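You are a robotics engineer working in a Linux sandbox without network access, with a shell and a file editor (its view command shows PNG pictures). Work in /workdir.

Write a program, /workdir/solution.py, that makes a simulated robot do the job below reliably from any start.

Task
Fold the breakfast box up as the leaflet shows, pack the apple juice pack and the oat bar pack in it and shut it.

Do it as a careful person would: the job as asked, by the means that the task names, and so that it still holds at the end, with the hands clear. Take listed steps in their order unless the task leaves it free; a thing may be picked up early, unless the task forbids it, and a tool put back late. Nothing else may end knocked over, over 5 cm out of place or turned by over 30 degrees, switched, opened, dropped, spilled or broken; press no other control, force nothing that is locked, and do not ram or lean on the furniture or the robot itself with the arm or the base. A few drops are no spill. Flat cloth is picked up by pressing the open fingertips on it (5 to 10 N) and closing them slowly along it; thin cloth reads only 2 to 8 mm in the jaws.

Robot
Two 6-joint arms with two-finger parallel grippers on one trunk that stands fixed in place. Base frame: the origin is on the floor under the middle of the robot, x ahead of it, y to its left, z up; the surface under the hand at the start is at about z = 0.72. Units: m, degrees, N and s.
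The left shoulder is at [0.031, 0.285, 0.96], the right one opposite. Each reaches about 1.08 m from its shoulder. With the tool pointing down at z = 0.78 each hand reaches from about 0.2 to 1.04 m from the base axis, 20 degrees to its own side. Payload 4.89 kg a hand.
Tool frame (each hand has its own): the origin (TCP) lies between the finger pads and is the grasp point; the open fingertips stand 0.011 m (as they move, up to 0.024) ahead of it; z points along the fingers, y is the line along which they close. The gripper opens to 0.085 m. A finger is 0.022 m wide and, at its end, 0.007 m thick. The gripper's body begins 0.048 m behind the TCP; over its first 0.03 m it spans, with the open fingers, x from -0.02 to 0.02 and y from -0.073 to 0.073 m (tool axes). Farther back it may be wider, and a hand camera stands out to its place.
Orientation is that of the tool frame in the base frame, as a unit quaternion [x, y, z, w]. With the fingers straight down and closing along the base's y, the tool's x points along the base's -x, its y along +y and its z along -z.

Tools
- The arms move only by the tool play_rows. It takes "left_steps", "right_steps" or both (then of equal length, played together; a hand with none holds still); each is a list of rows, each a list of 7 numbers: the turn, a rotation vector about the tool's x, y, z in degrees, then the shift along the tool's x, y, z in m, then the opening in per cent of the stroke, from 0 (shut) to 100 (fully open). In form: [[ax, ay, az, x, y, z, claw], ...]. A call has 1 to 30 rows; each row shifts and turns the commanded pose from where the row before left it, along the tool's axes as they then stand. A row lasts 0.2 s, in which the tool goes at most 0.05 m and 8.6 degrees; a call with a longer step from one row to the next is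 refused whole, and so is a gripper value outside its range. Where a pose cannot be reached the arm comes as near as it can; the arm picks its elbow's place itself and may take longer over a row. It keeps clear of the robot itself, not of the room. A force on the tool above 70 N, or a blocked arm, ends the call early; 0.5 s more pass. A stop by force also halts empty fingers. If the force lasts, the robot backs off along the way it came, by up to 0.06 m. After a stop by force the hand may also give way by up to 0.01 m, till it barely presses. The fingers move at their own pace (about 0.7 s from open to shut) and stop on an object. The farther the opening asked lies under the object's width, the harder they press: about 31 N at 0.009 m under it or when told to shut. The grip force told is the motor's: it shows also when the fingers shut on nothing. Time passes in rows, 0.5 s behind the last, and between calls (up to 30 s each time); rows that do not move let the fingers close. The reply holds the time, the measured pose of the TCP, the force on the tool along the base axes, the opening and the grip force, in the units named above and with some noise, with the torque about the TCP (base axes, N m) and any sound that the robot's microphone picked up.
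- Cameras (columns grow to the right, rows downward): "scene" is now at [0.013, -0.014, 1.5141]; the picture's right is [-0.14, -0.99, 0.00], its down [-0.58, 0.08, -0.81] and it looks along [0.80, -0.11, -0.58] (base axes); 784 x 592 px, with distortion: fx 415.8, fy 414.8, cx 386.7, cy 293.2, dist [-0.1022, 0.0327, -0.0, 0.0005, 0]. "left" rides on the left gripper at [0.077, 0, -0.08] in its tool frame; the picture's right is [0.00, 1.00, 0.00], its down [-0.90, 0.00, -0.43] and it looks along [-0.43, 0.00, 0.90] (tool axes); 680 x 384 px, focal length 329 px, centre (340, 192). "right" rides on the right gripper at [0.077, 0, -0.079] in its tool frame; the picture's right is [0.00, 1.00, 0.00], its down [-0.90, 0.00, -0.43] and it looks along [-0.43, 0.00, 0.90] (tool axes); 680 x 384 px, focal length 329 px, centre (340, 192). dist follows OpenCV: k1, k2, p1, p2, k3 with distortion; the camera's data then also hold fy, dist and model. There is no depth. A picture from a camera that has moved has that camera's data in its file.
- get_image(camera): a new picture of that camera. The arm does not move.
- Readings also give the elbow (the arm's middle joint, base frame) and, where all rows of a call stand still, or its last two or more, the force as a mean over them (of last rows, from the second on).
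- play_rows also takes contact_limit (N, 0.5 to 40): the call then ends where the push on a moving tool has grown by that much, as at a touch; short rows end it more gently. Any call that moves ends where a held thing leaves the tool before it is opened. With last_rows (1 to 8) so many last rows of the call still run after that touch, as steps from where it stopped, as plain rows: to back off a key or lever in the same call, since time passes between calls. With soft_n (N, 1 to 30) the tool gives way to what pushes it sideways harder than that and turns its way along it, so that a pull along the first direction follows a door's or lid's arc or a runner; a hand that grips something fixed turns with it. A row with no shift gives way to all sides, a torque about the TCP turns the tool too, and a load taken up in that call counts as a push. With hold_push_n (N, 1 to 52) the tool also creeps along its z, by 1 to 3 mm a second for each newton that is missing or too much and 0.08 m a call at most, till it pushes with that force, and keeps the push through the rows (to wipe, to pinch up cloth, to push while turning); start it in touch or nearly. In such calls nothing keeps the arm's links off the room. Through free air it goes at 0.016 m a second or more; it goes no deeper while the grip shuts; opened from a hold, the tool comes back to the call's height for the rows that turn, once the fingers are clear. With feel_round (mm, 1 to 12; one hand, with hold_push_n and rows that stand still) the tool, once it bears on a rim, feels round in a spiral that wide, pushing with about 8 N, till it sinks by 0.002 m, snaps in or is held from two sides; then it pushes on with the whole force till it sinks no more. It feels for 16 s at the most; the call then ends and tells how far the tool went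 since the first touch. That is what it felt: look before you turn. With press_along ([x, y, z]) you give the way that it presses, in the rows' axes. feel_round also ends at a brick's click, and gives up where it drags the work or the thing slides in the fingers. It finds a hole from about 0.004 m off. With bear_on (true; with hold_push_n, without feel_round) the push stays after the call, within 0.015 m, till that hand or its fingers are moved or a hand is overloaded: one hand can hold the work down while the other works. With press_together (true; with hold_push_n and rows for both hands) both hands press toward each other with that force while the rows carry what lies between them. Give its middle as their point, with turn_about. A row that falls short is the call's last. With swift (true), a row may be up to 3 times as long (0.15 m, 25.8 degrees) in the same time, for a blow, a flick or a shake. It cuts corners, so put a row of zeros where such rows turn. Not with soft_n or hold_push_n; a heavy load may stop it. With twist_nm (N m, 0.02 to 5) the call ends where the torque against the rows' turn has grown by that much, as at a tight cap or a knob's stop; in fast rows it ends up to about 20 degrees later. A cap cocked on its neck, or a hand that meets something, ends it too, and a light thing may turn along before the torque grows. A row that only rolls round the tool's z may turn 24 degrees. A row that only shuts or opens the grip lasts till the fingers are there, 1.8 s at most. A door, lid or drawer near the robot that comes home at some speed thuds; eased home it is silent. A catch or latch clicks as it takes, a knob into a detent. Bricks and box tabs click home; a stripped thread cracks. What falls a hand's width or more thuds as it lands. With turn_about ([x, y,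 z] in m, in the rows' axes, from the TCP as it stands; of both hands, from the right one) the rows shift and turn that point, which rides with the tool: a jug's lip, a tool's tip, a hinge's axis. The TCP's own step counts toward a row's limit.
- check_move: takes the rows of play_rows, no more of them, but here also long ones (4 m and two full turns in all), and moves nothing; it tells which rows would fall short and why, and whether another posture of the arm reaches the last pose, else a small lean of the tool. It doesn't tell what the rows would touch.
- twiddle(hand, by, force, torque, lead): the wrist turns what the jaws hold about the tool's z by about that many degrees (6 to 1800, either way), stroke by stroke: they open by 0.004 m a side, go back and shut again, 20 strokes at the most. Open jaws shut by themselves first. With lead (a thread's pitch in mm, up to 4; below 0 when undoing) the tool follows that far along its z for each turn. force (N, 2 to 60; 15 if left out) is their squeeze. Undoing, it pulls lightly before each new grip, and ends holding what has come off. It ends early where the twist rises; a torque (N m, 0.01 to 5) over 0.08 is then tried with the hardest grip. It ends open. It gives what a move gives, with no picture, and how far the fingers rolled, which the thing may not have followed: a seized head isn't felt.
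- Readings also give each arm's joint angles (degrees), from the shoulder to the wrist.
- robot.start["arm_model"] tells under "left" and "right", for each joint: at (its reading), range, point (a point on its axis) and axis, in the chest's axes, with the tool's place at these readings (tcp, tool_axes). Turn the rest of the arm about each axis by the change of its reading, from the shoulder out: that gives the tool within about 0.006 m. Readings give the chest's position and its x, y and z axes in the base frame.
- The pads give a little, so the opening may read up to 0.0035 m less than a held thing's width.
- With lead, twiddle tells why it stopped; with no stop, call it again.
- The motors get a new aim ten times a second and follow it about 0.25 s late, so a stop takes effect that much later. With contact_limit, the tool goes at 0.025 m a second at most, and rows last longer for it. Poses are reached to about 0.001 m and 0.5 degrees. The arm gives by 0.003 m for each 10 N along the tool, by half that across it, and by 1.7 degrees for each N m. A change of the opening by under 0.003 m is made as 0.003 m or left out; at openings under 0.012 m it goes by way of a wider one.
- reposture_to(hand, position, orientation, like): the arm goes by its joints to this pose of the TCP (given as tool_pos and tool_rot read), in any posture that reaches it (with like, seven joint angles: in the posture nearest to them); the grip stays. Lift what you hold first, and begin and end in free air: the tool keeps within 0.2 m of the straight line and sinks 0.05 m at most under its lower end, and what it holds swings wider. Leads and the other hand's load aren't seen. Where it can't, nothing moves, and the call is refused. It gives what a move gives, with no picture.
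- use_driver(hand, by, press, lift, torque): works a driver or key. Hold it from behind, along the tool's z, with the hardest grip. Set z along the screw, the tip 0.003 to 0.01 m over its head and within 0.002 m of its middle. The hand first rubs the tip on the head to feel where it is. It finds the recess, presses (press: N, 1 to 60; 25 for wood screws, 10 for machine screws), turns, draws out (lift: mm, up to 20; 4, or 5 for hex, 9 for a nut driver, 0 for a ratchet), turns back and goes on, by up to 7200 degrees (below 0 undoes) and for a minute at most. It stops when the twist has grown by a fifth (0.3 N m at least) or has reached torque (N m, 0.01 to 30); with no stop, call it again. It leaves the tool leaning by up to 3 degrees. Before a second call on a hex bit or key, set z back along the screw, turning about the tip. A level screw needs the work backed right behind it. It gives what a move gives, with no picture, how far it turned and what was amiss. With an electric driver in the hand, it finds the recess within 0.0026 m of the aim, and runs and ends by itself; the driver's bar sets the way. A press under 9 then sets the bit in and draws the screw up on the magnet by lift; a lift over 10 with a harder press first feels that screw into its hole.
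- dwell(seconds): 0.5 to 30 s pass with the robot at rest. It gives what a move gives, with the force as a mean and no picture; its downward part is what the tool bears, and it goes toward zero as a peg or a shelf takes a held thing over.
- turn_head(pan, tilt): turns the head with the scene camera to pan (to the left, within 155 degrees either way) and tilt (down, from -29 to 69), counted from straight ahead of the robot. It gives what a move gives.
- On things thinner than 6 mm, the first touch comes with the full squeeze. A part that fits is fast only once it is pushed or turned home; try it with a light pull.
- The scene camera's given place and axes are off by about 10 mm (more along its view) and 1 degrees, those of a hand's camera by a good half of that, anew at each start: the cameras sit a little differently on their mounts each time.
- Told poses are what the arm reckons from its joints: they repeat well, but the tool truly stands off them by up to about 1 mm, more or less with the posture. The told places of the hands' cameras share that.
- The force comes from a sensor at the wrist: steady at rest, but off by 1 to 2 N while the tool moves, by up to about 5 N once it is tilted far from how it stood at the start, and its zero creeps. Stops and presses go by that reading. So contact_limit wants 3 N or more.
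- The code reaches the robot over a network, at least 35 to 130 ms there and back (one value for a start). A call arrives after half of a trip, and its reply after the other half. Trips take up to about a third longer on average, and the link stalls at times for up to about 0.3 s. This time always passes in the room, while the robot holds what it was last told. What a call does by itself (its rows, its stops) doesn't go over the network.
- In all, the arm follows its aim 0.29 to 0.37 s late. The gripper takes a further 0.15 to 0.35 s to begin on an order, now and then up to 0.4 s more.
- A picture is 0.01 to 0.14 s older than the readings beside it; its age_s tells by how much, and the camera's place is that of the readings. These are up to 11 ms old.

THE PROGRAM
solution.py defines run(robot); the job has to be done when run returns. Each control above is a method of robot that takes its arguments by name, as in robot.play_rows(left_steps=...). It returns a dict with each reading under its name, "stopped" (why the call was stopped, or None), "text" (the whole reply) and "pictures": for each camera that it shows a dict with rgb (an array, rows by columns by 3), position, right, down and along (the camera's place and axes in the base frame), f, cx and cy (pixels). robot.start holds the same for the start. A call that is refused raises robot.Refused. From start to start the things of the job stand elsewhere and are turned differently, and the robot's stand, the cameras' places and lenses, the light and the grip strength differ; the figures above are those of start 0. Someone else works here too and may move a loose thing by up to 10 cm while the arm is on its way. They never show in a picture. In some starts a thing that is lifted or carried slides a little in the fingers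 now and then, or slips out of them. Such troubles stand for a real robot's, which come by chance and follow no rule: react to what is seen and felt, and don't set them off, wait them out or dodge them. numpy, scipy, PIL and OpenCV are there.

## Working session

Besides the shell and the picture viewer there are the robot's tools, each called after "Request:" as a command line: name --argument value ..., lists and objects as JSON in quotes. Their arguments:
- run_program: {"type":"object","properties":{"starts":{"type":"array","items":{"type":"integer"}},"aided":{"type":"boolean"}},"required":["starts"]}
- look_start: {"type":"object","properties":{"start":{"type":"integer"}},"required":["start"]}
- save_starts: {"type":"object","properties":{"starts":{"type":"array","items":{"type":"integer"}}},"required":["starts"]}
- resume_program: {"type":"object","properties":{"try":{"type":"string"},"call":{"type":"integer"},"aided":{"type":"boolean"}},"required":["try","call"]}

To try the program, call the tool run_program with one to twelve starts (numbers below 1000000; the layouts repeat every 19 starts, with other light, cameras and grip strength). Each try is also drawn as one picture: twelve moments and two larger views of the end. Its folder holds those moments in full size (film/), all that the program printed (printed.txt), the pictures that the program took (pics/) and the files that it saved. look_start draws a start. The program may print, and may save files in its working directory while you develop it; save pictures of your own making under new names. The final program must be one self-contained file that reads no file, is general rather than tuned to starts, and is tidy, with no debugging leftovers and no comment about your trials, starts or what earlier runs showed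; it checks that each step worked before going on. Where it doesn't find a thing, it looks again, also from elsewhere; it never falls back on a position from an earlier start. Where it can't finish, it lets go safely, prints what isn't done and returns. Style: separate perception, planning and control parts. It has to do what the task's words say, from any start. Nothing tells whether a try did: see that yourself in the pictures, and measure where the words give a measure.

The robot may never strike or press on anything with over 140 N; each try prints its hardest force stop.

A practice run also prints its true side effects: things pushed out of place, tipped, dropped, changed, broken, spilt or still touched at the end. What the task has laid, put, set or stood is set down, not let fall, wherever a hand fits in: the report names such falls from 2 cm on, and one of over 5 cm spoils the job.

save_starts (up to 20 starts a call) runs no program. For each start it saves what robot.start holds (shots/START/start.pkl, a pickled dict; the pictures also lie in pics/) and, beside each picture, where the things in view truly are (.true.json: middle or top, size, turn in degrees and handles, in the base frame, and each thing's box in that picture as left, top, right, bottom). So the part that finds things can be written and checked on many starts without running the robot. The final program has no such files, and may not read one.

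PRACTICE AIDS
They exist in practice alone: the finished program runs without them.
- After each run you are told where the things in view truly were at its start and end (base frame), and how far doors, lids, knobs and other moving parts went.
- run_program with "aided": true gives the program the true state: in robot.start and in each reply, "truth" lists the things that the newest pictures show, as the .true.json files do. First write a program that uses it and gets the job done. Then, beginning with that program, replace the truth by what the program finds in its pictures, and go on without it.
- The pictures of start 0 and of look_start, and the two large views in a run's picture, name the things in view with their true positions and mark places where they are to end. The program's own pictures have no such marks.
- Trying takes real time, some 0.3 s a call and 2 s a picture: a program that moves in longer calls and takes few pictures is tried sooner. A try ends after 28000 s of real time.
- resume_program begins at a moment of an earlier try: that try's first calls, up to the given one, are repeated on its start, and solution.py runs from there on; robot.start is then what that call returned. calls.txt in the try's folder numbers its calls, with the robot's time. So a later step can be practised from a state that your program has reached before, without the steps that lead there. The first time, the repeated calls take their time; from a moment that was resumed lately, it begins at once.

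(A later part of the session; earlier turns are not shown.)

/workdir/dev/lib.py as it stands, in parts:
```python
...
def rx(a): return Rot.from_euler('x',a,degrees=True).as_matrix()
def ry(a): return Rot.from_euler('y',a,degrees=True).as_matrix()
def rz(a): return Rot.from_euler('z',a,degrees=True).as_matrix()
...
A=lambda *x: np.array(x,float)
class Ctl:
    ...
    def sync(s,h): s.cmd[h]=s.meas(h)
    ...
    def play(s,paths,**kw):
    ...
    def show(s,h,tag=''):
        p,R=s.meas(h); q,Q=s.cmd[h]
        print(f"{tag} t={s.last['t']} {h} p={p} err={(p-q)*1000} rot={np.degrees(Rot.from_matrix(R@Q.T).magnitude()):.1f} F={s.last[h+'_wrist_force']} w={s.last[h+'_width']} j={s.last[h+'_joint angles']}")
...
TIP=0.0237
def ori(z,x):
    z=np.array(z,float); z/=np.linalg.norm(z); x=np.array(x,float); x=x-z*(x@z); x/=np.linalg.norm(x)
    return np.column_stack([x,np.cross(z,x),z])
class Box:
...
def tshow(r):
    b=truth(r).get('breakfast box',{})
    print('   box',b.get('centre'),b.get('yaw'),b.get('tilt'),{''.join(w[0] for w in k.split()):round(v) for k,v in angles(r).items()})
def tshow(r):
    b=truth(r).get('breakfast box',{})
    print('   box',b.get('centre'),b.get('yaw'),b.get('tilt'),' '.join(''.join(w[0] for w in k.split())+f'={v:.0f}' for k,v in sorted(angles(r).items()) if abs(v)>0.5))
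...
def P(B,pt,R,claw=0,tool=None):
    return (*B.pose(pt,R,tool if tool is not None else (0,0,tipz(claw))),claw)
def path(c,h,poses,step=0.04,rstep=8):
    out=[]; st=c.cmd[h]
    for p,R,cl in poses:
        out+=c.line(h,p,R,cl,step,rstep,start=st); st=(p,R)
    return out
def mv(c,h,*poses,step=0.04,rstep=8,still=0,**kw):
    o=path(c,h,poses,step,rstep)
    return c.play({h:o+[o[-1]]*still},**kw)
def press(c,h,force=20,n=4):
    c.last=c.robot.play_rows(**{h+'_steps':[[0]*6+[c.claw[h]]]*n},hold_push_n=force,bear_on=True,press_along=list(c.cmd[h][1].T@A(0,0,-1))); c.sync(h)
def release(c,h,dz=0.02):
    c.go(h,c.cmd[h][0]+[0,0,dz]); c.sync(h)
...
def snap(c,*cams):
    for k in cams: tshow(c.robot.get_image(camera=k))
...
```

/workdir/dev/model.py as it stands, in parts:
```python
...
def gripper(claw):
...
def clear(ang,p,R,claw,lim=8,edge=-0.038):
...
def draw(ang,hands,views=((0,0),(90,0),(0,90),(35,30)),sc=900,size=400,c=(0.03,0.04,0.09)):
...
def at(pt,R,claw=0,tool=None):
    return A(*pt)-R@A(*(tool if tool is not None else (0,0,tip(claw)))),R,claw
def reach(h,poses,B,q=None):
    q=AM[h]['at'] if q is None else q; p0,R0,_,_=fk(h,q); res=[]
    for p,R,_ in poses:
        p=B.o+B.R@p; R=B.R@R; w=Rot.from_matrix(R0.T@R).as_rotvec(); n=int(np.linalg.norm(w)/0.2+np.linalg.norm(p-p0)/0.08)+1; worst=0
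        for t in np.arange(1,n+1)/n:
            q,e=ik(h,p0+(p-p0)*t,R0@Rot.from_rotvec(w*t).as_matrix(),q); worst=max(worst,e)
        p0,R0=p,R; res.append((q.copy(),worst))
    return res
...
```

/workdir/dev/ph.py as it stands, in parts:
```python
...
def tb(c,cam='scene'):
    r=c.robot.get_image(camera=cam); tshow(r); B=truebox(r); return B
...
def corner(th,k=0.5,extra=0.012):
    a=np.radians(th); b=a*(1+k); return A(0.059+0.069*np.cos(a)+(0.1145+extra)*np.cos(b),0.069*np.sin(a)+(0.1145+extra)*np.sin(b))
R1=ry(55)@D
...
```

Request:
run_program --starts '[17]' --aided true

```text
start 17: the program ran to its end; ended at 32 s after 23 calls; force stops 0; side effects: togo is still touched; picture: runs/017_start17/film.png
truly, at the start (base frame, m): breakfast box middle [0.597, 0.054, 0.721], turned -90.0 degrees; apple juice pack middle [0.688, 0.334, 0.736], turned 81.0 degrees; breakfast box inside top [0.601, 0.054, 0.723], turned -90.0 degrees; oat bar pack middle [0.837, -0.156, 0.729], turned 22.0 degrees; green hopper middle [0.64, 0.515, 0.767], turned -83.0 degrees; breakfast box right inner wall middle [0.596, -0.149, 0.721], turned to 0.0 degrees (shut 90.0, open 0.0); breakfast box right wall top middle [0.596, -0.112, 0.721], turned to 0.0 degrees (shut 90.0, open 0.0); hopper lid middle [0.535, 0.5, 0.733], turned -80.0 degrees; breakfast box left inner wall middle [0.598, 0.257, 0.721], turned to 0.0 degrees (shut 90.0, open 0.0); breakfast box right outer wall middle [0.596, -0.074, 0.721], turned to -0.0 degrees (shut 90.0, open 0.0); chute middle [0.63, 0.62, 0.762], turned -85.0 degrees; breakfast box left wall top middle [0.598, 0.22, 0.721], turned to 0.0 degrees (shut 90.0, open 0.0); breakfast box right back ear middle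 [0.688, -0.063, 0.721], turned to 0.0 degrees (shut 90.0, open 0.0); breakfast box right front ear middle [0.504, -0.062, 0.721], turned to -0.0 degrees (shut 90.0, open 0.0); paddle wheel middle [0.531, 0.603, 0.738], turned 8.0 degrees; breakfast box left outer wall middle [0.598, 0.182, 0.721], turned to -0.0 degrees (shut 90.0, open 0.0)
truly, at the end (base frame, m): breakfast box middle [0.462, 0.002, 0.721], turned -83.0 degrees; apple juice pack middle [0.688, 0.334, 0.736], turned 81.0 degrees; breakfast box inside top [0.466, 0.003, 0.723], turned -83.0 degrees; oat bar pack middle [0.837, -0.156, 0.729], turned 22.0 degrees; breakfast box left outer wall middle [0.447, 0.13, 0.722], turned to 0.0 degrees (shut 90.0, open 0.0); breakfast box back wall middle [0.555, 0.013, 0.721], turned to -0.0 degrees (shut 90.0, open 0.0); breakfast box left back ear middle [0.54, 0.128, 0.722], turned to 0.0 degrees (shut 90.0, open 0.0); breakfast box left wall top middle [0.443, 0.167, 0.722], turned to 0.1 degrees (shut 90.0, open 0.0); breakfast box front wall middle [0.369, -0.008, 0.721], turned to -0.9 degrees (shut 90.0, open 0.0); breakfast box left front ear middle [0.357, 0.107, 0.721], turned to 0.0 degrees (shut 90.0, open 0.0); breakfast box left inner wall middle [0.439, 0.204, 0.722], turned to -0.0 degrees (shut 90.0, open 0.0); breakfast box lid middle [0.646, 0.024, 0.722], turned to 0.1 degrees (shut 90.0, open 0.0); breakfast box right outer wall middle [0.477, -0.125, 0.721], turned to -0.0 degrees (shut 90.0, open 0.0); breakfast box left lid wing middle [0.634, 0.131, 0.722], turned to 0.0 degrees (shut 90.0, open 0.0); breakfast box right back ear middle [0.567, -0.103, 0.722], turned to 0.0 degrees (shut 90.0, open 0.0); breakfast box right front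 ear middle [0.384, -0.124, 0.721], turned to 0.0 degrees (shut 90.0, open 0.0)
truly, parts that move: breakfast box right inner wall turns from 90 (shut) to 0 (open) degrees: 0 at the start, 0 to 0 on the way, -0 at the end; breakfast box right wall top turns from 90 (shut) to 0 (open) degrees: 0 at the start, 0 to 0.1 on the way, 0.1 at the end; breakfast box left inner wall turns from 90 (shut) to 0 (open) degrees: 0 at the start, 0 to 0 on the way, -0 at the end; breakfast box right outer wall turns from 90 (shut) to 0 (open) degrees: -0 at the start, -0 to -0 on the way, -0 at the end; breakfast box left wall top turns from 90 (shut) to 0 (open) degrees: 0 at the start, 0 to 0.1 on the way, 0.1 at the end; breakfast box right back ear turns from 90 (shut) to 0 (open) degrees: 0 at the start, 0 to 0 on the way, 0 at the end; breakfast box right front ear turns from 90 (shut) to 0 (open) degrees: -0 at the start, -0 to -0 on the way, 0 at the end; breakfast box left outer wall turns from 90 (shut) to 0 (open) degrees: -0 at the start, -0 to -0 on the way, 0 at the end
   box [0.487, -0.001, 0.722] -90.0 0 
 t=15.6 l p=[0.4035 0.0078 0.7276] e=[ 0.1 -0.5 -0.6] r=0.3 F=[-1.4, 0.0, 0.7] w=0.0
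   box [0.478, -0.002, 0.736] -89.0 28 bw=-1 fw=-1
   box [0.462, 0.002, 0.722] -83.0 1 bw=-1 fw=-1 l=-1
   box [0.462, 0.002, 0.722] -83.0 1 bw=-1 fw=-1 l=-1
 t=23.5 l p=[0.4713 0.0543 0.7483] e=[0.3 0.4 1.6] r=0.3 F=[-1.7, -0.3, 5.7] w=0.0
   box [0.462, 0.002, 0.721] -83.0 0 fw=-1
 t=25.0 l p=[0.4711 0.0544 0.7478] e=[0. 0. 0.] r=0.0 F=[-5.0, 0.0, 24.9] w=0.0
   box [0.462, 0.002, 0.721] -83.0 0 fw=-1
   box [0.462, 0.002, 0.721] -83.0 0 fw=-1
 t=26.9 r p=[ 0.6876 -0.0499  0.8409] e=[-0.4  0.4  0.5] r=0.3 F=[1.8, 2.0, 2.2] w=0.0
   box [0.462, 0.002, 0.721] -83.0 0 fw=-1
 t=28.8 r p=[ 0.6432 -0.0562  0.8845] e=[ 0.  -0.4 -0.2] r=0.3 F=[1.9, 3.3, 2.4] w=0.0
   box [0.462, 0.002, 0.721] -83.0 0 fw=-1
 t=30.4 r p=[ 0.5896 -0.0628  0.9075] e=[ 0.4 -0.4  0.3] r=0.3 F=[2.3, 1.9, 1.2] w=0.0
   box [0.462, 0.002, 0.721] -83.0 0 fw=-1
 t=32.1 r p=[ 0.5313 -0.07    0.9124] e=[ 0.1 -0.5  0.3] r=0.3 F=[2.2, 2.9, 1.6] w=0.0
   box [0.462, 0.002, 0.721] -83.0 0 fw=-1
```

```bash
cd /workdir; cat >> dev/ph.py <<'E'
def turn(c,h,pivot,axis,deg,n):
    p,R=c.cmd[h]; out=[]
    for t in np.arange(1,n+1)/n:
        Q=Rot.from_rotvec(A(*axis)*np.radians(deg*t)).as_matrix(); out.append((pivot+Q@(p-pivot),Q@R,c.claw[h]))
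    return out
def seesaw(c,B,edge):
    RC=ori([0,0,-1],[-1,0,0]); cl=50
    c.play({'left':path(c,'left',[P(B,[-0.03,-0.029,0.02],RC,cl)]),'right':path(c,'right',[P(B,[0.13,0.1,0.12],D),P(B,[0.12,0.262,0.055],R1)])})
    mv(c,'left',P(B,[-0.03,-0.029,0.001],RC,cl),step=0.004); c.show('left')
    press(c,'left',12,3); c.show('left'); tshow(c.last)
    piv=B.p(0,edge,0); ax=B.R[:,0]
    c.play({'left':turn(c,'left',piv,ax,22,6)},hold_push_n=12,bear_on=True); c.show('left'); tshow(c.last)
    mv(c,'right',P(B,[0.06,0.246,0.05],R1)); tshow(c.last)
    c.play({'left':turn(c,'left',piv,ax,-22,6)},hold_push_n=25,bear_on=True); c.show('left'); c.show('right'); tshow(c.last)
E
cat > solution.py <<'E'
import sys,os,time,pickle
sys.path.insert(0,'/workdir/dev')
from ph import *
def run(robot):
    c=Ctl(robot)
    B=tb(c)
    seesaw(c,B,0.450-B.o[0])
    B=tb(c)
    for th in (35,50,65,80):
        y,z=corner(th,0.2); b=np.radians(1.2*th)
        mv(c,'right',P(B,[0.06,y+0.011*min(1,2*np.sin(b)),z-0.028*max(0.5,np.cos(b))],R1),step=0.015); c.show('right'); snap(c,'scene')
E
```

```text
(no output)
```

Request:
resume_program --try "017_start17" --call 4 --aided true

```text
start 17: the program ran to its end; ended at 28 s after 16 calls; force stops 0; side effects: togo is still touched; togo lid is still touched; picture: runs/018_start17/film.png
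truly, at the start (base frame, m): breakfast box middle [0.597, 0.054, 0.721], turned -90.0 degrees; apple juice pack middle [0.688, 0.334, 0.736], turned 81.0 degrees; breakfast box inside top [0.601, 0.054, 0.723], turned -90.0 degrees; oat bar pack middle [0.837, -0.156, 0.729], turned 22.0 degrees; green hopper middle [0.64, 0.515, 0.767], turned -83.0 degrees; breakfast box right inner wall middle [0.596, -0.149, 0.721], turned to 0.0 degrees (shut 90.0, open 0.0); breakfast box right wall top middle [0.596, -0.112, 0.721], turned to 0.0 degrees (shut 90.0, open 0.0); hopper lid middle [0.535, 0.5, 0.733], turned -80.0 degrees; breakfast box left inner wall middle [0.598, 0.257, 0.721], turned to 0.0 degrees (shut 90.0, open 0.0); breakfast box right outer wall middle [0.596, -0.074, 0.721], turned to -0.0 degrees (shut 90.0, open 0.0); chute middle [0.63, 0.62, 0.762], turned -85.0 degrees; breakfast box left wall top middle [0.598, 0.22, 0.721], turned to 0.0 degrees (shut 90.0, open 0.0); breakfast box right back ear middle [0.688, -0.063, 0.721], turned to 0.0 degrees (shut 90.0, open 0.0); breakfast box right front ear middle [0.504, -0.062, 0.721], turned to -0.0 degrees (shut 90.0, open 0.0); paddle wheel middle [0.531, 0.603, 0.738], turned 8.0 degrees; breakfast box left outer wall middle [0.598, 0.182, 0.721], turned to -0.0 degrees (shut 90.0, open 0.0)
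truly, at the end (base frame, m): breakfast box middle [0.487, -0.002, 0.723], turned -90.0 degrees; apple juice pack middle [0.688, 0.334, 0.736], turned 81.0 degrees; breakfast box inside top [0.491, -0.002, 0.725], turned -90.0 degrees; oat bar pack middle [0.837, -0.156, 0.729], turned 22.0 degrees; breakfast box right lid wing middle [0.547, -0.109, 0.853], turned to 0.0 degrees (shut 90.0, open 0.0); breakfast box front wall middle [0.394, -0.002, 0.718], turned to 0.0 degrees (shut 90.0, open 0.0); breakfast box tuck flap middle [0.538, -0.001, 0.941], turned to 0.2 degrees (shut 90.0, open 0.0); breakfast box back wall middle [0.548, -0.001, 0.761], turned to 82.6 degrees (shut 90.0, open 0.0); breakfast box lid middle [0.546, -0.001, 0.853], turned to 9.1 degrees (shut 90.0, open 0.0); breakfast box left outer wall middle [0.486, 0.126, 0.723], turned to 0.0 degrees (shut 90.0, open 0.0); breakfast box left front ear middle [0.394, 0.114, 0.718], turned to 0.0 degrees (shut 90.0, open 0.0); breakfast box left back ear middle [0.547, 0.115, 0.76], turned to 0.0 degrees (shut 90.0, open 0.0); breakfast box left wall top middle [0.485, 0.164, 0.723], turned to 0.1 degrees (shut 90.0, open 0.0); breakfast box left lid wing middle [0.545, 0.107, 0.853], turned to 0.0 degrees (shut 90.0, open 0.0); breakfast box right back ear middle [0.549, -0.117, 0.76], turned to 0.0 degrees (shut 90.0, open 0.0); breakfast box right outer wall middle [0.488, -0.13, 0.724], turned to 0.0 degrees (shut 90.0, open 0.0)
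truly, parts that move: breakfast box right inner wall turns from 90 (shut) to 0 (open) degrees: 0 at the start, 0 to 0 on the way, -0 at the end; breakfast box right wall top turns from 90 (shut) to 0 (open) degrees: 0 at the start, 0 to 0.1 on the way, 0.1 at the end; breakfast box left inner wall turns from 90 (shut) to 0 (open) degrees: 0 at the start, 0 to 0 on the way, -0 at the end; breakfast box right outer wall turns from 90 (shut) to 0 (open) degrees: -0 at the start, -0 to -0 on the way, 0 at the end; breakfast box left wall top turns from 90 (shut) to 0 (open) degrees: 0 at the start, 0 to 0.1 on the way, 0.1 at the end; breakfast box right back ear turns from 90 (shut) to 0 (open) degrees: 0 at the start, 0 to 0 on the way, 0 at the end; breakfast box right front ear turns from 90 (shut) to 0 (open) degrees: -0 at the start, -0 to -0 on the way, 0 at the end; breakfast box left outer wall turns from 90 (shut) to 0 (open) degrees: -0 at the start, -0 to -0 on the way, 0 at the end
   box [0.487, -0.001, 0.722] -90.0 0 
 t=13.9 l p=[0.4579 0.0286 0.7447] e=[ 0.2 -0.1  2.3] r=0.2 F=[-0.8, 0.5, 6.7] w=0.0425
 t=15.2 l p=[0.4582 0.0286 0.7445] e=[0. 0. 0.] r=0.0 F=[-2.3, 1.6, 13.2] w=0.0432
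   box [0.487, -0.001, 0.722] -90.0 0 
 t=17.3 l p=[0.4476 0.0284 0.7452] e=[-0.8 -0.1 -0.7] r=0.1 F=[-4.4, 1.4, 10.3] w=0.0435
   box [0.484, -0.001, 0.735] -90.0 21 bw=-1
   box [0.484, -0.002, 0.735] -90.0 21 bw=-1
 t=20.9 l p=[0.4618 0.0282 0.7438] e=[ 3.6 -0.4 -0.7] r=0.7 F=[-1.4, 4.1, 23.7] w=0.0452
 t=20.9 r p=[ 0.7326 -0.0778  0.7842] e=[-1.1  0.5  0.6] r=0.2 F=[1.7, 1.9, 0.4] w=0.0
   box [0.487, -0.002, 0.724] -90.0 3 bw=13 l=9
   box [0.487, -0.002, 0.724] -90.0 3 bw=13 l=9
 t=22.8 r p=[ 0.7068 -0.0811  0.8376] e=[-0.7  0.3  0.6] r=0.3 F=[3.3, 1.8, 1.0] w=0.0
   box [0.487, -0.002, 0.724] -90.0 4 bw=28 l=11
 t=24.7 r p=[ 0.6637 -0.0811  0.8832] e=[-0.9  0.3  1.2] r=0.3 F=[1.7, 2.8, 1.3] w=0.0
   box [0.487, -0.002, 0.724] -90.0 4 bw=46 l=11
 t=26.3 r p=[ 0.6123 -0.0815  0.9066] e=[-0.2 -0.1  0.7] r=0.4 F=[3.0, 2.6, 1.2] w=0.0
   box [0.487, -0.002, 0.724] -90.0 3 bw=64 l=11
 t=28.0 r p=[ 0.555  -0.0814  0.9147] e=[-0.8  0.   1.3] r=0.3 F=[3.3, 2.7, 0.8] w=0.0
   box [0.487, -0.002, 0.724] -90.0 3 bw=83 l=9
```

```bash
cd /workdir; cat >> dev/model.py <<'E'
from scipy.spatial import cKDTree
def hh(a,b):
    X=np.vstack(list(gripper(a[2]).values()))@a[1].T+a[0]; Y=np.vstack(list(gripper(b[2]).values()))@b[1].T+b[0]
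    return round(cKDTree(X).query(Y)[0].min()*1000)
def review(items,B=Box((0.487,0),-90),pic=True,**kw):
    ims=[]
    for ang,L,R in items:
        print(ang,'\n   L',clear(ang,*L,lim=6),'\n   R',clear(ang,*R,lim=6),'| hh',hh(L,R))
        if pic: ims.append(draw(ang,[L,R],**kw))
    for k,h in ((1,'left'),(2,'right')):
        for x in (0.487,0.60):
            r=reach(h,[i[k] for i in items],Box((x,0),-90))
            print(h,x,' '.join(('!' if e>1e-3 else '')+str(q[[0,1,3,4,5,6]].round().astype(int).tolist()).replace(' ','') for q,e in r))
    if pic: cv2.imwrite('/workdir/tmp/a.png',np.vstack(ims))
E
cat > dev/t1.py <<'E'
from model import *
D=ori([0,0,-1],[0,-1,0])
R1=ry(55)@D
H2=at((-0.0,-0.008,0.010),rx(42)@D,60)
H3=at((-0.05,0.028,0.006),ry(-22)@D,0)
def wall(sg,th,r,off=0.0015):
    t=np.radians(th); return sg*(0.059+r*np.cos(t)+off*np.sin(t)),0.0015+r*np.sin(t)-off*np.cos(t)
it=[]
for th in (90,130):
    it.append((dict(bw=th),H2,at((0.06,*wall(1,th,0.095)),R1,0,(0.011,-0.0065,TIP))))
RF=ry(12)@rx(48)@D
for th,r in ((0,0.056),(45,0.057),(90,0.058),(130,0.058)):
    it.append((dict(bw=76,fw=th),H3,at((0.035,*wall(-1,th,r,0.012 if th==0 else 0.0015)),RF,0,(-0.011,0,TIP))))
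review(it,c=(0.02,0.0,0.1),sc=600,size=320)
E
cd dev; python3 t1.py
```

```text
{'bw': 90} 
   L pad+/floor:0 pad-/floor:0 pad+/table:3 pad-/table:3 fing+/floor:6 fing-/floor:6 
   R link+/rlw:0 link-/rlw:0 pad+/l:0 pad+/rlw:0 pad-/l:0 pad-/rlw:0 palm/rlw:0 link+/l:1 fing+/l:2 fing+/rlw:2 fing-/l:2 fing-/rlw:2 | hh 100
{'bw': 130} 
   L cam/l:0 pad+/floor:0 pad-/floor:0 cam/tf:1 pad+/table:3 pad-/table:3 fing+/floor:6 fing-/floor:6 
   R pad-/l:0 fing-/l:1 link-/rlw:3 pad+/l:3 palm/rlw:5 fing-/rlw:6 | hh 36
{'bw': 76, 'fw': 0} 
   L cam/llw:0 pad+/floor:1 cam/l:2 pad-/floor:3 fing+/floor:4 pad+/table:4 
   R pad+/fw:0 pad-/fw:0 fing+/fw:1 fing-/fw:3 | hh 131
{'bw': 76, 'fw': 45} 
   L cam/llw:0 pad+/floor:1 cam/l:2 pad-/floor:3 fing+/floor:4 pad+/table:4 
   R fing+/fw:0 pad+/fw:0 pad-/fw:0 fing-/fw:3 | hh 110
{'bw': 76, 'fw': 90} 
   L cam/llw:0 pad+/floor:1 cam/l:2 pad-/floor:3 fing+/floor:4 pad+/table:4 
   R pad+/fw:0 pad-/fw:0 | hh 85
{'bw': 76, 'fw': 130} 
   L cam/llw:0 pad+/floor:1 cam/l:2 pad-/floor:3 fing+/floor:4 pad+/table:4 
   R pad+/fw:0 pad-/fw:0 fing-/fw:5 | hh 66
left 0.487 [44,46,123,202,118,36] [44,46,123,202,118,36] [16,34,119,160,69,17] [16,34,119,160,69,17] [16,34,119,160,69,17] [16,34,119,160,69,17]
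left 0.6 [36,50,111,197,113,28] [36,50,111,197,113,28] [13,42,102,149,69,14] [13,42,102,149,69,14] [13,42,102,149,69,14] [13,42,102,149,69,14]
right 0.487 [1,32,121,155,35,2] [2,31,131,165,35,3] [51,57,136,235,120,45] [50,47,139,228,118,44] [45,43,137,224,115,40] [41,46,134,225,112,37]
right 0.6 [1,41,102,144,35,2] [1,38,113,153,35,2] [39,56,128,230,111,35] [38,48,130,224,110,34] [34,45,127,219,108,32] [32,48,122,217,106,30]
```

View /workdir/tmp/a.png

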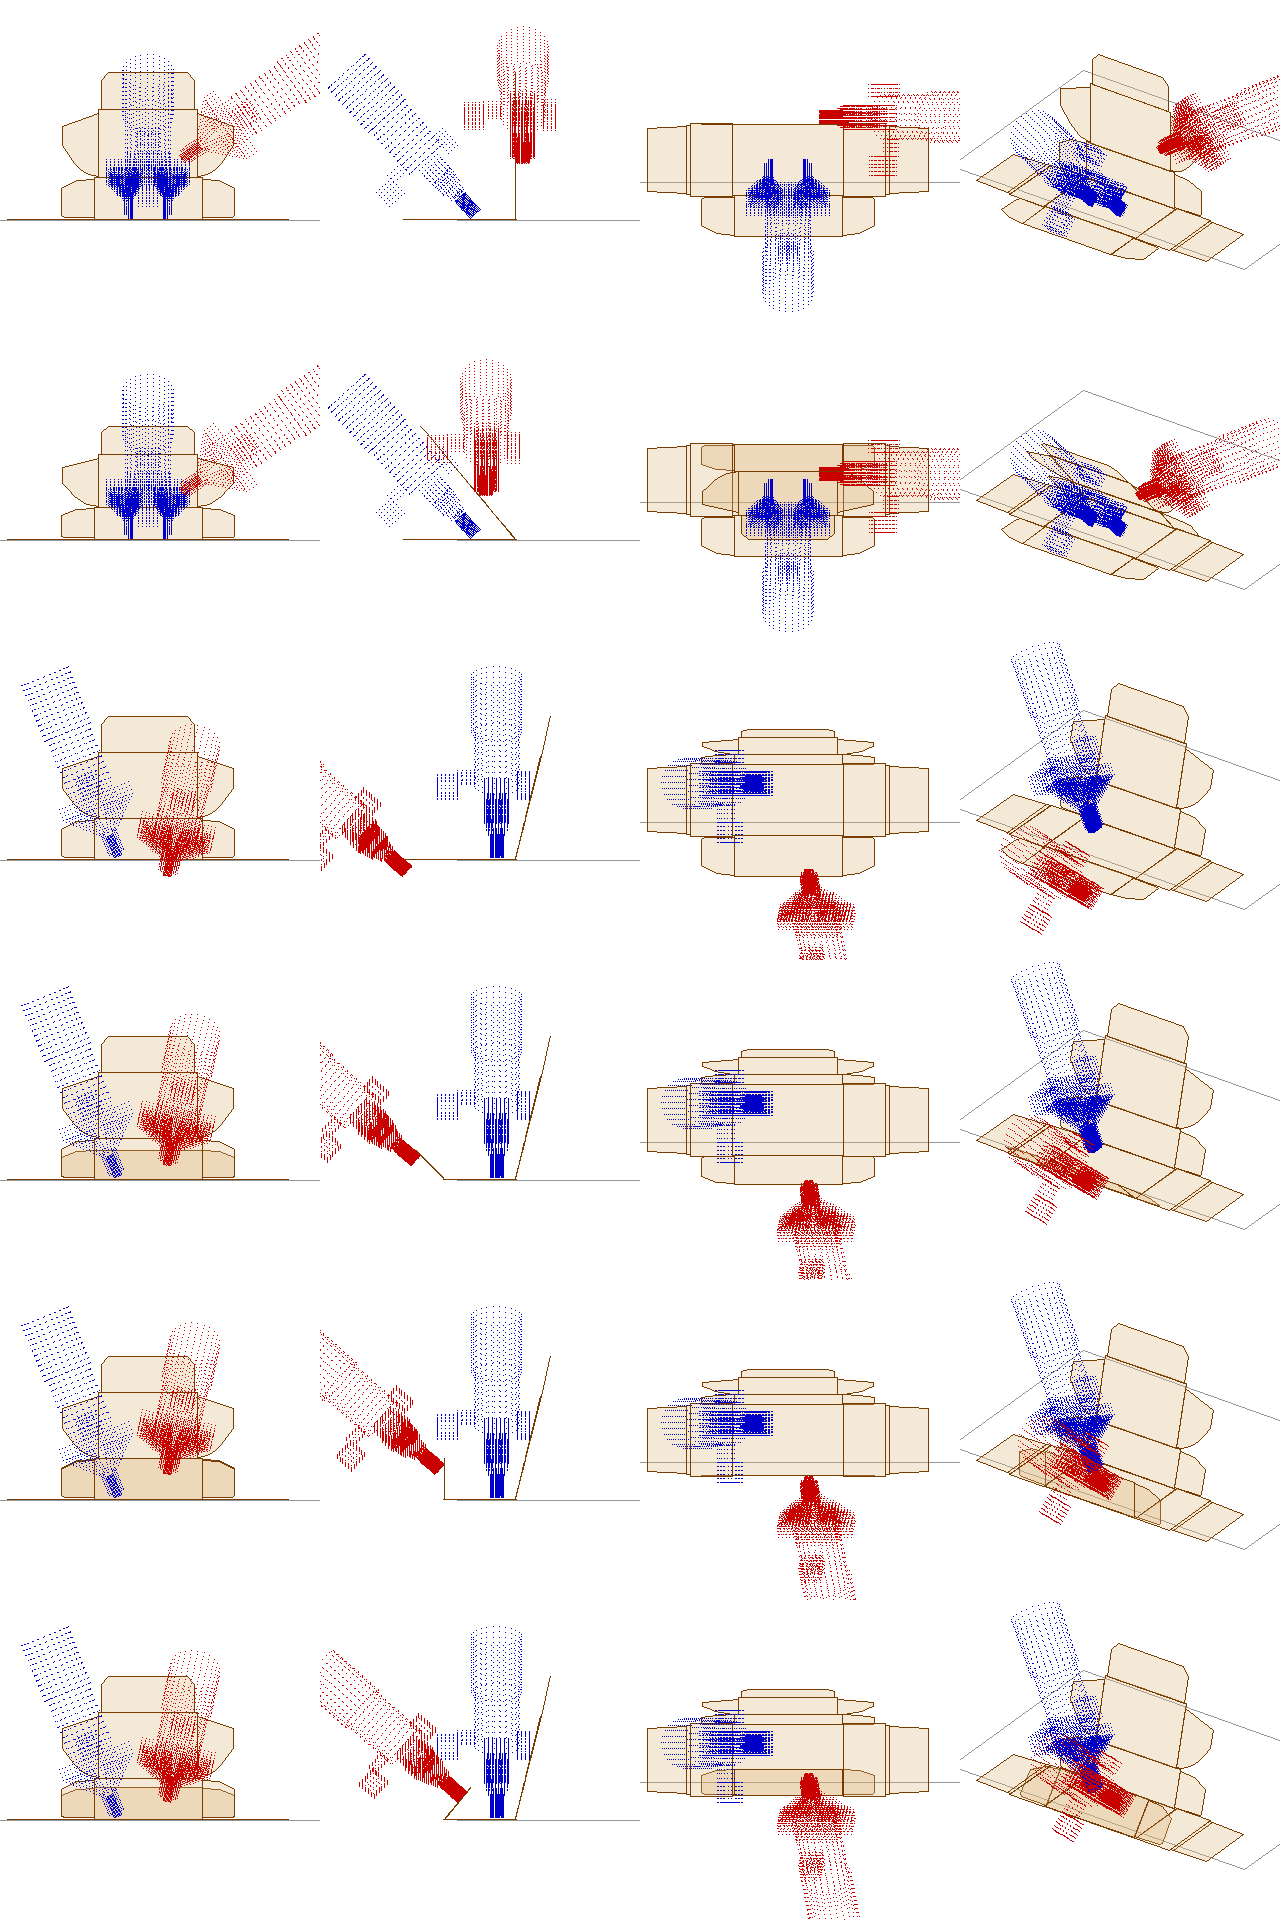

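```bash
cd /workdir; for r in 011 012; do echo "--- $r"; tail -n +5 runs/${r}_start17/solution.py | cut -c1-220; cut -c1-160 runs/${r}_start17/printed.txt | head -30; done
```

```text
--- 011
    c=Ctl(robot)
    B=truebox(c.last)
    D=ori([0,0.64,-0.77],[1,0,0]); sg=np.sign(D[2,1])
    r=0.058
    def P(th): 
        t=np.radians(th); 
        F=(0,sg*0.0065*np.clip((130-th)/40,-1,1),TIP)
        return (*B.pose([0.05,-0.059-r*np.cos(t)-0.0015*np.sin(t),0.0015+r*np.sin(t)-0.0015*np.cos(t)],D,F),0)
    cur=30
    for th,dw in ((90,10),(30,0),(110,0),(40,0),(130,0),(50,0),(150,0),(55,0),(165,0),(60,0),(175,0),(60,5)):
        n=int(abs(th-cur)/6)+1
        c.play({'right':[P(t) for t in np.linspace(cur,th,n+1)[1:]]+[P(th)]*3}); cur=th
        if dw: c.last=robot.dwell(seconds=dw)
        print(th,c.last['right_wrist_force'],end=''); tshow(c.last)
        if th==175: robot.get_image(camera='right')
    r=robot.get_image(camera='right'); tshow(r)
90 [-2.8, -0.3, 0.0]   box [0.567, 0.052, 0.721] -86.0 0 fw=89
30 [0.5, 0.4, 1.7]   box [0.567, 0.052, 0.721] -86.0 0 fw=51
110 [-3.0, 0.4, 0.8]   box [0.567, 0.052, 0.721] -86.0 0 fw=109
40 [-0.1, 0.8, 1.6]   box [0.567, 0.052, 0.721] -86.0 0 fw=57
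130 [-7.0, -4.6, 5.7]   box [0.571, 0.052, 0.721] -84.0 0 fw=123
50 [0.9, 0.5, 1.8]   box [0.571, 0.052, 0.721] -84.0 0 fw=65
150 [-9.6, -3.7, 18.1]   box [0.574, 0.051, 0.721] -80.0 0 fw=135 lfe=-1 rfe=-1
55 [0.8, 0.0, 1.1]   box [0.573, 0.051, 0.721] -80.0 0 fw=73 lfe=-1 rfe=-1
165 [-4.5, 0.7, 18.9]   box [0.576, 0.051, 0.721] -78.0 0 fw=148 lfe=-30 rfe=-30
60 [-0.5, -0.3, 1.5]   box [0.576, 0.051, 0.721] -78.0 0 fw=146 lfe=-28 rfe=-28
175 [-7.4, 0.5, 18.2]   box [0.576, 0.05, 0.721] -78.0 0 fw=160 lfe=-70 rfe=-73
60 [0.9, -0.6, 1.3]   box [0.576, 0.05, 0.721] -78.0 0 fw=148 lfe=-42 rfe=-42
   box [0.576, 0.05, 0.721] -78.0 0 fw=148 lfe=-42 rfe=-42
--- 012
    c=Ctl(robot)
    B=truebox(c.last)
    D=ori([0,0.64,-0.77],[1,0,0]); sg=np.sign(D[2,1])
    r=0.058
    def P(th): 
        t=np.radians(th); 
        F=(0,sg*0.0065*np.clip((130-th)/40,-1,1),TIP)
        return (*B.pose([0.05,-0.059-r*np.cos(t)-0.0015*np.sin(t),0.0015+r*np.sin(t)-0.0015*np.cos(t)],D,F),0)
    cur=30
    for th,dw in ((116,0),(50,0),(116,3),(55,0),(116,10),(55,0),(116,30),(60,0),(116,30),(60,0),(60,20),(116,0),(60,0),(90,0),(60,0)):
        n=int(abs(th-cur)/6)+1
        c.play({'right':[P(t) for t in np.linspace(cur,th,n+1)[1:]]+[P(th)]*3}); cur=th
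        if dw: c.last=robot.dwell(seconds=dw)
        print(th,c.last['right_wrist_force'],end=''); tshow(c.last)
        if th==175: robot.get_image(camera='right')
    r=robot.get_image(camera='right'); tshow(r)
116 [-3.5, -0.8, 1.1]   box [0.567, 0.052, 0.721] -86.0 0 fw=116
50 [0.7, 0.6, 1.8]   box [0.567, 0.052, 0.721] -86.0 0 fw=59
116 [-2.9, 0.0, 1.0]   box [0.567, 0.052, 0.721] -86.0 0 fw=116
55 [0.9, -0.2, 1.5]   box [0.567, 0.052, 0.721] -86.0 0 fw=67
116 [-1.7, 0.0, 2.2]   box [0.567, 0.052, 0.721] -86.0 0 fw=116
55 [0.5, 0.6, 1.9]   box [0.567, 0.052, 0.721] -86.0 0 fw=68
116 [-2.1, 0.1, 4.1]   box [0.567, 0.052, 0.721] -86.0 0 fw=116
60 [0.8, -0.1, 1.2]   box [0.567, 0.052, 0.721] -86.0 0 fw=68
116 [-2.0, 0.1, 2.9]   box [0.567, 0.052, 0.721] -86.0 0 fw=116
60 [0.8, 0.0, 1.5]   box [0.567, 0.052, 0.721] -86.0 0 fw=68
60 [0.6, -0.2, 1.4]   box [0.567, 0.052, 0.721] -86.0 0 fw=68
116 [-2.4, -0.4, 0.8]   box [0.567, 0.052, 0.721] -86.0 0 fw=116
60 [0.2, 0.0, 1.4]   box [0.567, 0.052, 0.721] -86.0 0 fw=68
90 [-0.8, -0.5, 0.3]   box [0.567, 0.052, 0.721] -86.0 0 fw=89
60 [0.9, 0.7, 1.9]   box [0.567, 0.052, 0.721] -86.0 0 fw=68
   box [0.567, 0.052, 0.721] -86.0 0 fw=68
```

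```bash
cd /workdir; cat >> dev/ph.py <<'E'
def wall(sg,th,r,off=0.0015):
    t=np.radians(th); return sg*(0.059+r*np.cos(t)+off*np.sin(t)),0.0015+r*np.sin(t)-off*np.cos(t)
RB=rz(8)@R1
def backpose(B,th,X=0.06):
    t=np.radians(th); rho=np.interp(th,[80,112],[0.19,0.105])
    off=0.0015+0.011*np.sin(t)+(0.026*np.cos(t) if th<90 else -0.0055*np.cos(t))
    return P(B,[X,*wall(1,th,rho,off)],RB)
def back2(c,B):
    mv(c,'right',*[backpose(B,t) for t in (80,65,50,38)]); snap(c,'scene')
    RC=c.cmd['left'][1]
    release(c,'left',0.03)
    H=rx(46)@D
    mv(c,'left',P(B,[0,-0.01,0.035],H,60),P(B,[0,-0.01,0.015],H,60))
    mv(c,'left',P(B,[0,-0.01,0.009],H,60),step=0.003); c.show('left')
    press(c,'left',25); c.show('left'); B=tb(c)
    for ths in ((50,60,70,80,88),(96,104,112),(118,123),(127,)):
        mv(c,'right',*[backpose(B,t) for t in ths],step=0.03); c.show('right'); tshow(c.last)
    c.robot.dwell(seconds=2.5); snap(c,'scene')
    mv(c,'right',*[backpose(B,t) for t in (118,108,98,88,78,66)],P(B,[0.13,0.16,0.17],RB),step=0.04); snap(c,'scene')
    return B
RF=ry(12)@rx(48)@D
def frontpose(B,th):
    return P(B,[0.035,*wall(-1,th,0.057,np.interp(th,[0,45],[0.014,0.0015]))],RF,0,(-0.011,0,TIP))
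def front(c,B):
    release(c,'left',0.03)
    H=rx(3)@ry(-22)@D
    c.play({'left':path(c,'left',[P(B,[-0.045,0.018,0.04],H,0),P(B,[-0.045,0.018,0.012],H,0)]),'right':path(c,'right',[P(B,[0.22,0.0,0.17],ry(30)@D),P(B,[0.1,-0.15,0.06],RF),P(B,[0.035,-0.16,-0.015],RF)])})
    mv(c,'left',P(B,[-0.045,0.018,0.003],H,0),step=0.003)
    press(c,'left',25); c.show('left'); B=tb(c)
    mv(c,'right',frontpose(B,-8))
    for ths in (range(0,91,10),(100,110,118),(123,),(127,)):
        mv(c,'right',*[frontpose(B,t) for t in ths],step=0.03); c.show('right'); tshow(c.last)
    c.robot.dwell(seconds=2.5); snap(c,'scene')
    mv(c,'right',*[frontpose(B,t) for t in (115,100,85,70,60)],P(B,[0.06,-0.13,0.09],RF)); snap(c,'scene','right')
E
cat > solution.py <<'E'
import sys,os,time,pickle
sys.path.insert(0,'/workdir/dev')
from ph import *
def run(robot):
    c=Ctl(robot)
    B=tb(c)
    B=back2(c,B)
    front(c,B)
E
cat runs/018_start17/calls.txt | tr '\n' ';'
```

```text
1 2.5 s play_rows;2 4.0 s play_rows;3 7.9 s play_rows;4 8.9 s play_rows;5 9.0 s get_image;6 12.1 s play_rows;7 13.9 s play_rows;8 15.2 s play_rows;9 17.3 s play_rows;10 18.4 s play_rows;11 20.9 s play_rows;12 21.0 s get_image;13 22.8 s play_rows;14 22.9 s get_image;15 24.7 s play_rows;16 24.8 s get_image;17 26.3 s play_rows;18 26.4 s get_image;19 28.0 s play_rows;20 28.1 s get_image;
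```

Request:
resume_program --try "018_start17" --call 19 --aided true

```text
start 17: the program ran to its end; ended at 70 s after 31 calls; force stops 0; side effects: togo is still touched; picture: runs/019_start17/film.png
truly, at the start (base frame, m): breakfast box middle [0.597, 0.054, 0.721], turned -90.0 degrees; apple juice pack middle [0.688, 0.334, 0.736], turned 81.0 degrees; breakfast box inside top [0.601, 0.054, 0.723], turned -90.0 degrees; oat bar pack middle [0.837, -0.156, 0.729], turned 22.0 degrees; green hopper middle [0.64, 0.515, 0.767], turned -83.0 degrees; breakfast box right inner wall middle [0.596, -0.149, 0.721], turned to 0.0 degrees (shut 90.0, open 0.0); breakfast box right wall top middle [0.596, -0.112, 0.721], turned to 0.0 degrees (shut 90.0, open 0.0); hopper lid middle [0.535, 0.5, 0.733], turned -80.0 degrees; breakfast box left inner wall middle [0.598, 0.257, 0.721], turned to 0.0 degrees (shut 90.0, open 0.0); breakfast box right outer wall middle [0.596, -0.074, 0.721], turned to -0.0 degrees (shut 90.0, open 0.0); chute middle [0.63, 0.62, 0.762], turned -85.0 degrees; breakfast box left wall top middle [0.598, 0.22, 0.721], turned to 0.0 degrees (shut 90.0, open 0.0); breakfast box right back ear middle [0.688, -0.063, 0.721], turned to 0.0 degrees (shut 90.0, open 0.0); breakfast box right front ear middle [0.504, -0.062, 0.721], turned to -0.0 degrees (shut 90.0, open 0.0); paddle wheel middle [0.531, 0.603, 0.738], turned 8.0 degrees; breakfast box left outer wall middle [0.598, 0.182, 0.721], turned to -0.0 degrees (shut 90.0, open 0.0)
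truly, at the end (base frame, m): breakfast box middle [0.487, -0.001, 0.721], turned -89.0 degrees; apple juice pack middle [0.688, 0.334, 0.736], turned 81.0 degrees; breakfast box inside top [0.491, -0.001, 0.723], turned -89.0 degrees; oat bar pack middle [0.837, -0.156, 0.729], turned 22.0 degrees; breakfast box back wall middle [0.561, 0.0, 0.753], turned to 64.3 degrees (shut 90.0, open 0.0); breakfast box left outer wall middle [0.485, 0.127, 0.721], turned to 0.0 degrees (shut 90.0, open 0.0); breakfast box left back ear middle [0.558, 0.116, 0.751], turned to 0.0 degrees (shut 90.0, open 0.0); breakfast box left wall top middle [0.484, 0.165, 0.722], turned to 0.1 degrees (shut 90.0, open 0.0); breakfast box front wall middle [0.393, -0.002, 0.722], turned to 0.0 degrees (shut 90.0, open 0.0); breakfast box left front ear middle [0.393, 0.114, 0.722], turned to 0.0 degrees (shut 90.0, open 0.0); breakfast box right front ear middle [0.396, -0.118, 0.722], turned to 0.0 degrees (shut 90.0, open 0.0); breakfast box left lid wing middle [0.598, 0.108, 0.836], turned to 0.0 degrees (shut 90.0, open 0.0); breakfast box lid middle [0.599, 0.001, 0.836], turned to 1.0 degrees (shut 90.0, open 0.0); breakfast box left inner wall middle [0.484, 0.202, 0.722], turned to -0.0 degrees (shut 90.0, open 0.0); breakfast box right back ear middle [0.561, -0.116, 0.751], turned to 0.0 degrees (shut 90.0, open 0.0); breakfast box right outer wall middle [0.488, -0.129, 0.721], turned to -0.0 degrees (shut 90.0, open 0.0)
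truly, parts that move: breakfast box right inner wall turns from 90 (shut) to 0 (open) degrees: 0 at the start, 0 to 0 on the way, -0 at the end; breakfast box right wall top turns from 90 (shut) to 0 (open) degrees: 0 at the start, 0 to 0.1 on the way, 0.1 at the end; breakfast box left inner wall turns from 90 (shut) to 0 (open) degrees: 0 at the start, 0 to 0 on the way, -0 at the end; breakfast box right outer wall turns from 90 (shut) to 0 (open) degrees: -0 at the start, -0 to -0 on the way, -0 at the end; breakfast box left wall top turns from 90 (shut) to 0 (open) degrees: 0 at the start, 0 to 0.1 on the way, 0.1 at the end; breakfast box right back ear turns from 90 (shut) to 0 (open) degrees: 0 at the start, 0 to 0 on the way, 0 at the end; breakfast box right front ear turns from 90 (shut) to 0 (open) degrees: -0 at the start, -0 to -0 on the way, 0 at the end; breakfast box left outer wall turns from 90 (shut) to 0 (open) degrees: -0 at the start, -0 to -0 on the way, 0 at the end
   box [0.487, -0.002, 0.724] -90.0 3 bw=83 l=9
   box [0.487, -0.002, 0.722] -90.0 0 bw=36 l=1
 t=37.1 l p=[ 0.4622 -0.002   0.7448] e=[-0.4  0.   1.9] r=0.5 F=[-0.5, 0.2, 2.8] w=0.0515
 t=39.2 l p=[ 0.4621 -0.0024  0.744 ] e=[0. 0. 0.] r=0.0 F=[-0.8, 1.9, 24.4] w=0.0525
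   box [0.486, -0.001, 0.721] -89.0 0 bw=36 l=1
 t=42.1 r p=[ 0.5681 -0.0789  0.9037] e=[-0.3 -0.1  0.4] r=0.1 F=[2.8, 2.4, 2.5] w=0.0
   box [0.486, -0.001, 0.721] -89.0 0 bw=84 l=7
 t=43.4 r p=[ 0.5219 -0.0796  0.8376] e=[-0.6 -0.  -0. ] r=0.1 F=[3.0, 2.0, 4.3] w=0.0
   box [0.486, -0.001, 0.721] -89.0 0 bw=110 l=6
 t=44.5 r p=[ 0.5029 -0.08    0.8308] e=[-0.5 -0.1  0.2] r=0.2 F=[3.5, 1.8, 2.2] w=0.0
   box [0.486, -0.001, 0.721] -89.0 0 bw=120 l=5
 t=45.4 r p=[ 0.4965 -0.0803  0.8272] e=[-0.2 -0.3  0.1] r=0.2 F=[3.7, 2.7, 1.9] w=0.0
   box [0.486, -0.001, 0.721] -89.0 0 bw=124 l=5
   box [0.486, -0.001, 0.721] -89.0 0 bw=124 l=5
   box [0.486, -0.001, 0.721] -89.0 0 bw=64 l=1
  STOP stopped in row 1 (left hand): the held thing left the tool; the commanded pose is now the measured one
  SHORT ["right hand out of reach, approached as far as the arm can: row 13 (row 13: the arm would meet the robot's body; short by 0.006 m and 0.0 degrees)"]
 t=58.8 l p=[0.5021 0.0535 0.745 ] e=[0. 0. 0.] r=0.0 F=[-6.0, 0.9, 25.8] w=0.0
   box [0.486, -0.001, 0.721] -89.0 0 bw=64 l=1
  SHORT ["right hand out of reach, approached as far as the arm can: row 1 (row 1: the arm would meet the robot's body; short by 0.03 m and 0.0 degrees)"]
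  SHORT ["right hand out of reach, approached as far as the arm can: row 1 (row 1: the arm would meet the robot's body; short by 0.028 m and 0.0 degrees)"]
 t=60.8 r p=[ 0.3167 -0.0903  0.7748] e=[0. 0. 0.] r=0.0 F=[0.5, 0.0, 1.8] w=0.0
   box [0.486, -0.001, 0.721] -89.0 0 bw=64 l=1
 t=62.7 r p=[ 0.4281 -0.0381  0.7795] e=[-0.   0.5 -0.5] r=0.4 F=[0.0, 0.4, 1.8] w=0.0
   box [0.486, -0.001, 0.721] -89.0 0 bw=64 l=1
 t=63.6 r p=[ 0.4325 -0.0374  0.7778] e=[0.  1.1 0.2] r=0.3 F=[0.8, 0.5, 1.6] w=0.0
   box [0.486, -0.001, 0.721] -89.0 0 bw=64 l=1
 t=64.5 r p=[ 0.436  -0.0374  0.7753] e=[ 0.2  1.1 -0.1] r=0.3 F=[0.2, 0.4, 1.8] w=0.0
   box [0.486, -0.001, 0.721] -89.0 0 bw=64 l=1
   box [0.487, -0.001, 0.721] -89.0 0 bw=64 l=1
   box [0.487, -0.001, 0.721] -89.0 0 bw=64 l=1
   box [0.487, -0.001, 0.721] -89.0 0 bw=64 l=1
```

```bash
cd /workdir; cat runs/019_start17/calls.txt | tr '\n' ';' | cut -c 400-; python3 - <<'E'
s=open('dev/ph.py').read()
s=s[:s.index('RF=ry(12)')]
s+='''
def touch(pt,n,R,claw=0,back=0.0):
    """box-frame pose whose foremost fingertip corner lies in the plane through pt with normal n"""
    n=A(*n); n=n/np.linalg.norm(n); w=0.0425*claw/100+0.0065
    lead=abs(n@R[:,0])*0.011+abs(n@R[:,1])*w
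    return A(*pt)-n*(lead+back)
RF=rz(45)@rx(48)@D
def frontpose(B,th,X=0.03):
    t=np.radians(th); n=(0,np.sin(t),np.cos(t))
    return P(B,touch([X,*wall(-1,th,np.interp(th,[30,100],[0.056,0.05]))],n,RF,0,np.interp(th,[0,45],[0.012,0])),RF)
def front(c,B):
    mv(c,'left',(c.cmd['left'][0]+[0,0,0.03],c.cmd['left'][1],c.claw['left']+6)); c.sync('left')
    H=rx(3)@ry(-22)@D
    c.play({'left':path(c,'left',[P(B,[-0.025,0.032,0.04],H,0),P(B,[-0.025,0.032,0.012],H,0)]),'right':path(c,'right',[P(B,[0.22,0.0,0.17],ry(30)@D),P(B,[0.1,-0.15,0.06],RF),P(B,[0.055,-0.145,-0.02],RF)])})
    mv(c,'left',P(B,[-0.025,0.032,0.003],H,0),step=0.003)
    press(c,'left',25); c.show('left'); B=tb(c)
    mv(c,'right',frontpose(B,-8))
    for ths in (range(0,91,10),(100,110,118,125),(130,135),(140,145),(150,155)):
        mv(c,'right',*[frontpose(B,t) for t in ths],step=0.03); c.show('right'); tshow(c.last)
    c.robot.dwell(seconds=2.5); snap(c,'scene')
    mv(c,'right',*[frontpose(B,t) for t in (145,130,115,100,85,70)],P(B,[0.06,-0.13,0.09],RF)); snap(c,'scene','right')
'''
open('dev/ph.py','w').write(s)
E
cat > solution.py <<'E'
import sys,os,time,pickle
sys.path.insert(0,'/workdir/dev')
from ph import *
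def run(robot):
    c=Ctl(robot)
    B=tb(c)
    front(c,B)
E
cat > dev/t1.py <<'E'
from model import *
from ph import *
I=Box((0,0),0); I.o=A(0,0,0)
H=P(I,[-0.025,0.032,0.006],rx(3)@ry(-22)@D)
review([(dict(bw=64,fw=max(th,0)),H,frontpose(I,th)) for th in (-8,0,20,45,90,130,155)],pic=False)
E
cd dev; python3 t1.py
```

```text
y_rows;22 30.7 s get_image;23 32.2 s play_rows;24 35.8 s play_rows;25 37.1 s play_rows;26 39.2 s play_rows;27 39.3 s get_image;28 42.1 s play_rows;29 43.4 s play_rows;30 44.5 s play_rows;31 45.4 s play_rows;32 48.5 s dwell;33 48.6 s get_image;34 51.4 s play_rows;35 51.5 s get_image;36 52.4 s play_rows;37 55.8 s play_rows;38 57.3 s play_rows;39 58.8 s play_rows;40 58.9 s get_image;41 59.9 s play_rows;42 60.8 s play_rows;43 62.7 s play_rows;44 63.6 s play_rows;45 64.5 s play_rows;46 67.7 s dwell;47 67.8 s get_image;48 69.9 s play_rows;49 70.1 s get_image;50 70.2 s get_image;
{'bw': 64, 'fw': 0} 
   L pad+/floor:0 pad-/floor:2 pad+/table:3 fing+/floor:4 pad-/table:5 
   R fing-/fw:0 link-/fw:0 pad+/fw:0 pad-/fw:0 fing+/fw:1 link-/rfe:1 link+/fw:6 | hh 132
{'bw': 64, 'fw': 0} 
   L pad+/floor:0 pad-/floor:2 pad+/table:3 fing+/floor:4 pad-/table:5 
   R fing+/fw:0 fing-/fw:0 pad+/fw:0 pad-/fw:0 link-/fw:4 | hh 133
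{'bw': 64, 'fw': 20} 
   L pad+/floor:0 pad-/floor:2 pad+/table:3 fing+/floor:4 pad-/table:5 
   R fing-/fw:0 pad+/fw:0 pad-/fw:0 fing+/fw:5 | hh 129
{'bw': 64, 'fw': 45} 
   L pad+/floor:0 pad-/floor:2 pad+/table:3 fing+/floor:4 pad-/table:5 
   R fing-/fw:0 pad-/fw:0 pad+/fw:2 | hh 105
{'bw': 64, 'fw': 90} 
   L pad+/floor:0 pad-/floor:2 pad+/table:3 fing+/floor:4 pad-/table:5 
   R fing-/fw:0 pad-/fw:0 pad+/fw:5 | hh 84
{'bw': 64, 'fw': 130} 
   L pad+/floor:0 pad-/floor:2 pad+/table:3 fing+/floor:4 pad-/table:5 
   R pad-/fw:0 fing-/fw:2 pad+/fw:4 | hh 60
{'bw': 64, 'fw': 155} 
   L pad+/floor:0 pad-/floor:2 pad+/table:3 fing+/floor:4 pad-/table:5 
   R pad-/fw:0 pad+/fw:2 fing-/fw:4 | hh 57
left 0.487 [19,35,118,164,70,20] [19,35,118,164,70,20] [19,35,118,164,70,20] [19,35,118,164,70,20] [19,35,118,164,70,20] [19,35,118,164,70,20] [19,35,118,164,70,20]
left 0.6 [16,43,101,153,70,17] [16,43,101,153,70,17] [16,43,101,153,70,17] [16,43,101,153,70,17] [16,43,101,153,70,17] [16,43,101,153,70,17] [16,43,101,153,70,17]
right 0.487 [29,64,143,253,78,-11] [29,62,144,253,78,-11] [30,58,146,251,79,-10] [29,51,147,245,78,-11] [25,44,145,235,75,-14] [22,45,141,231,73,-16] [22,48,138,231,73,-16]
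right 0.6 [20,58,133,236,72,-17] [21,57,134,236,72,-17] [21,53,135,234,72,-17] [20,47,136,228,72,-17] [18,43,132,220,71,-19] [17,45,127,217,69,-20] [16,48,125,217,69,-20]
```

```bash
cd /workdir; sed -i 's/np.interp(th,\[30,100\],\[0.056,0.05\])/np.interp(th,[0,90],[0.063,0.05])/; s/np.interp(th,\[0,45\],\[0.012,0\])/np.interp(th,[0,45],[0.010,0])/; s/P(B,\[0.055,-0.145,-0.02\],RF)/P(B,[0.055,-0.155,-0.02],RF)/' dev/ph.py
```

```text
(no output)
```

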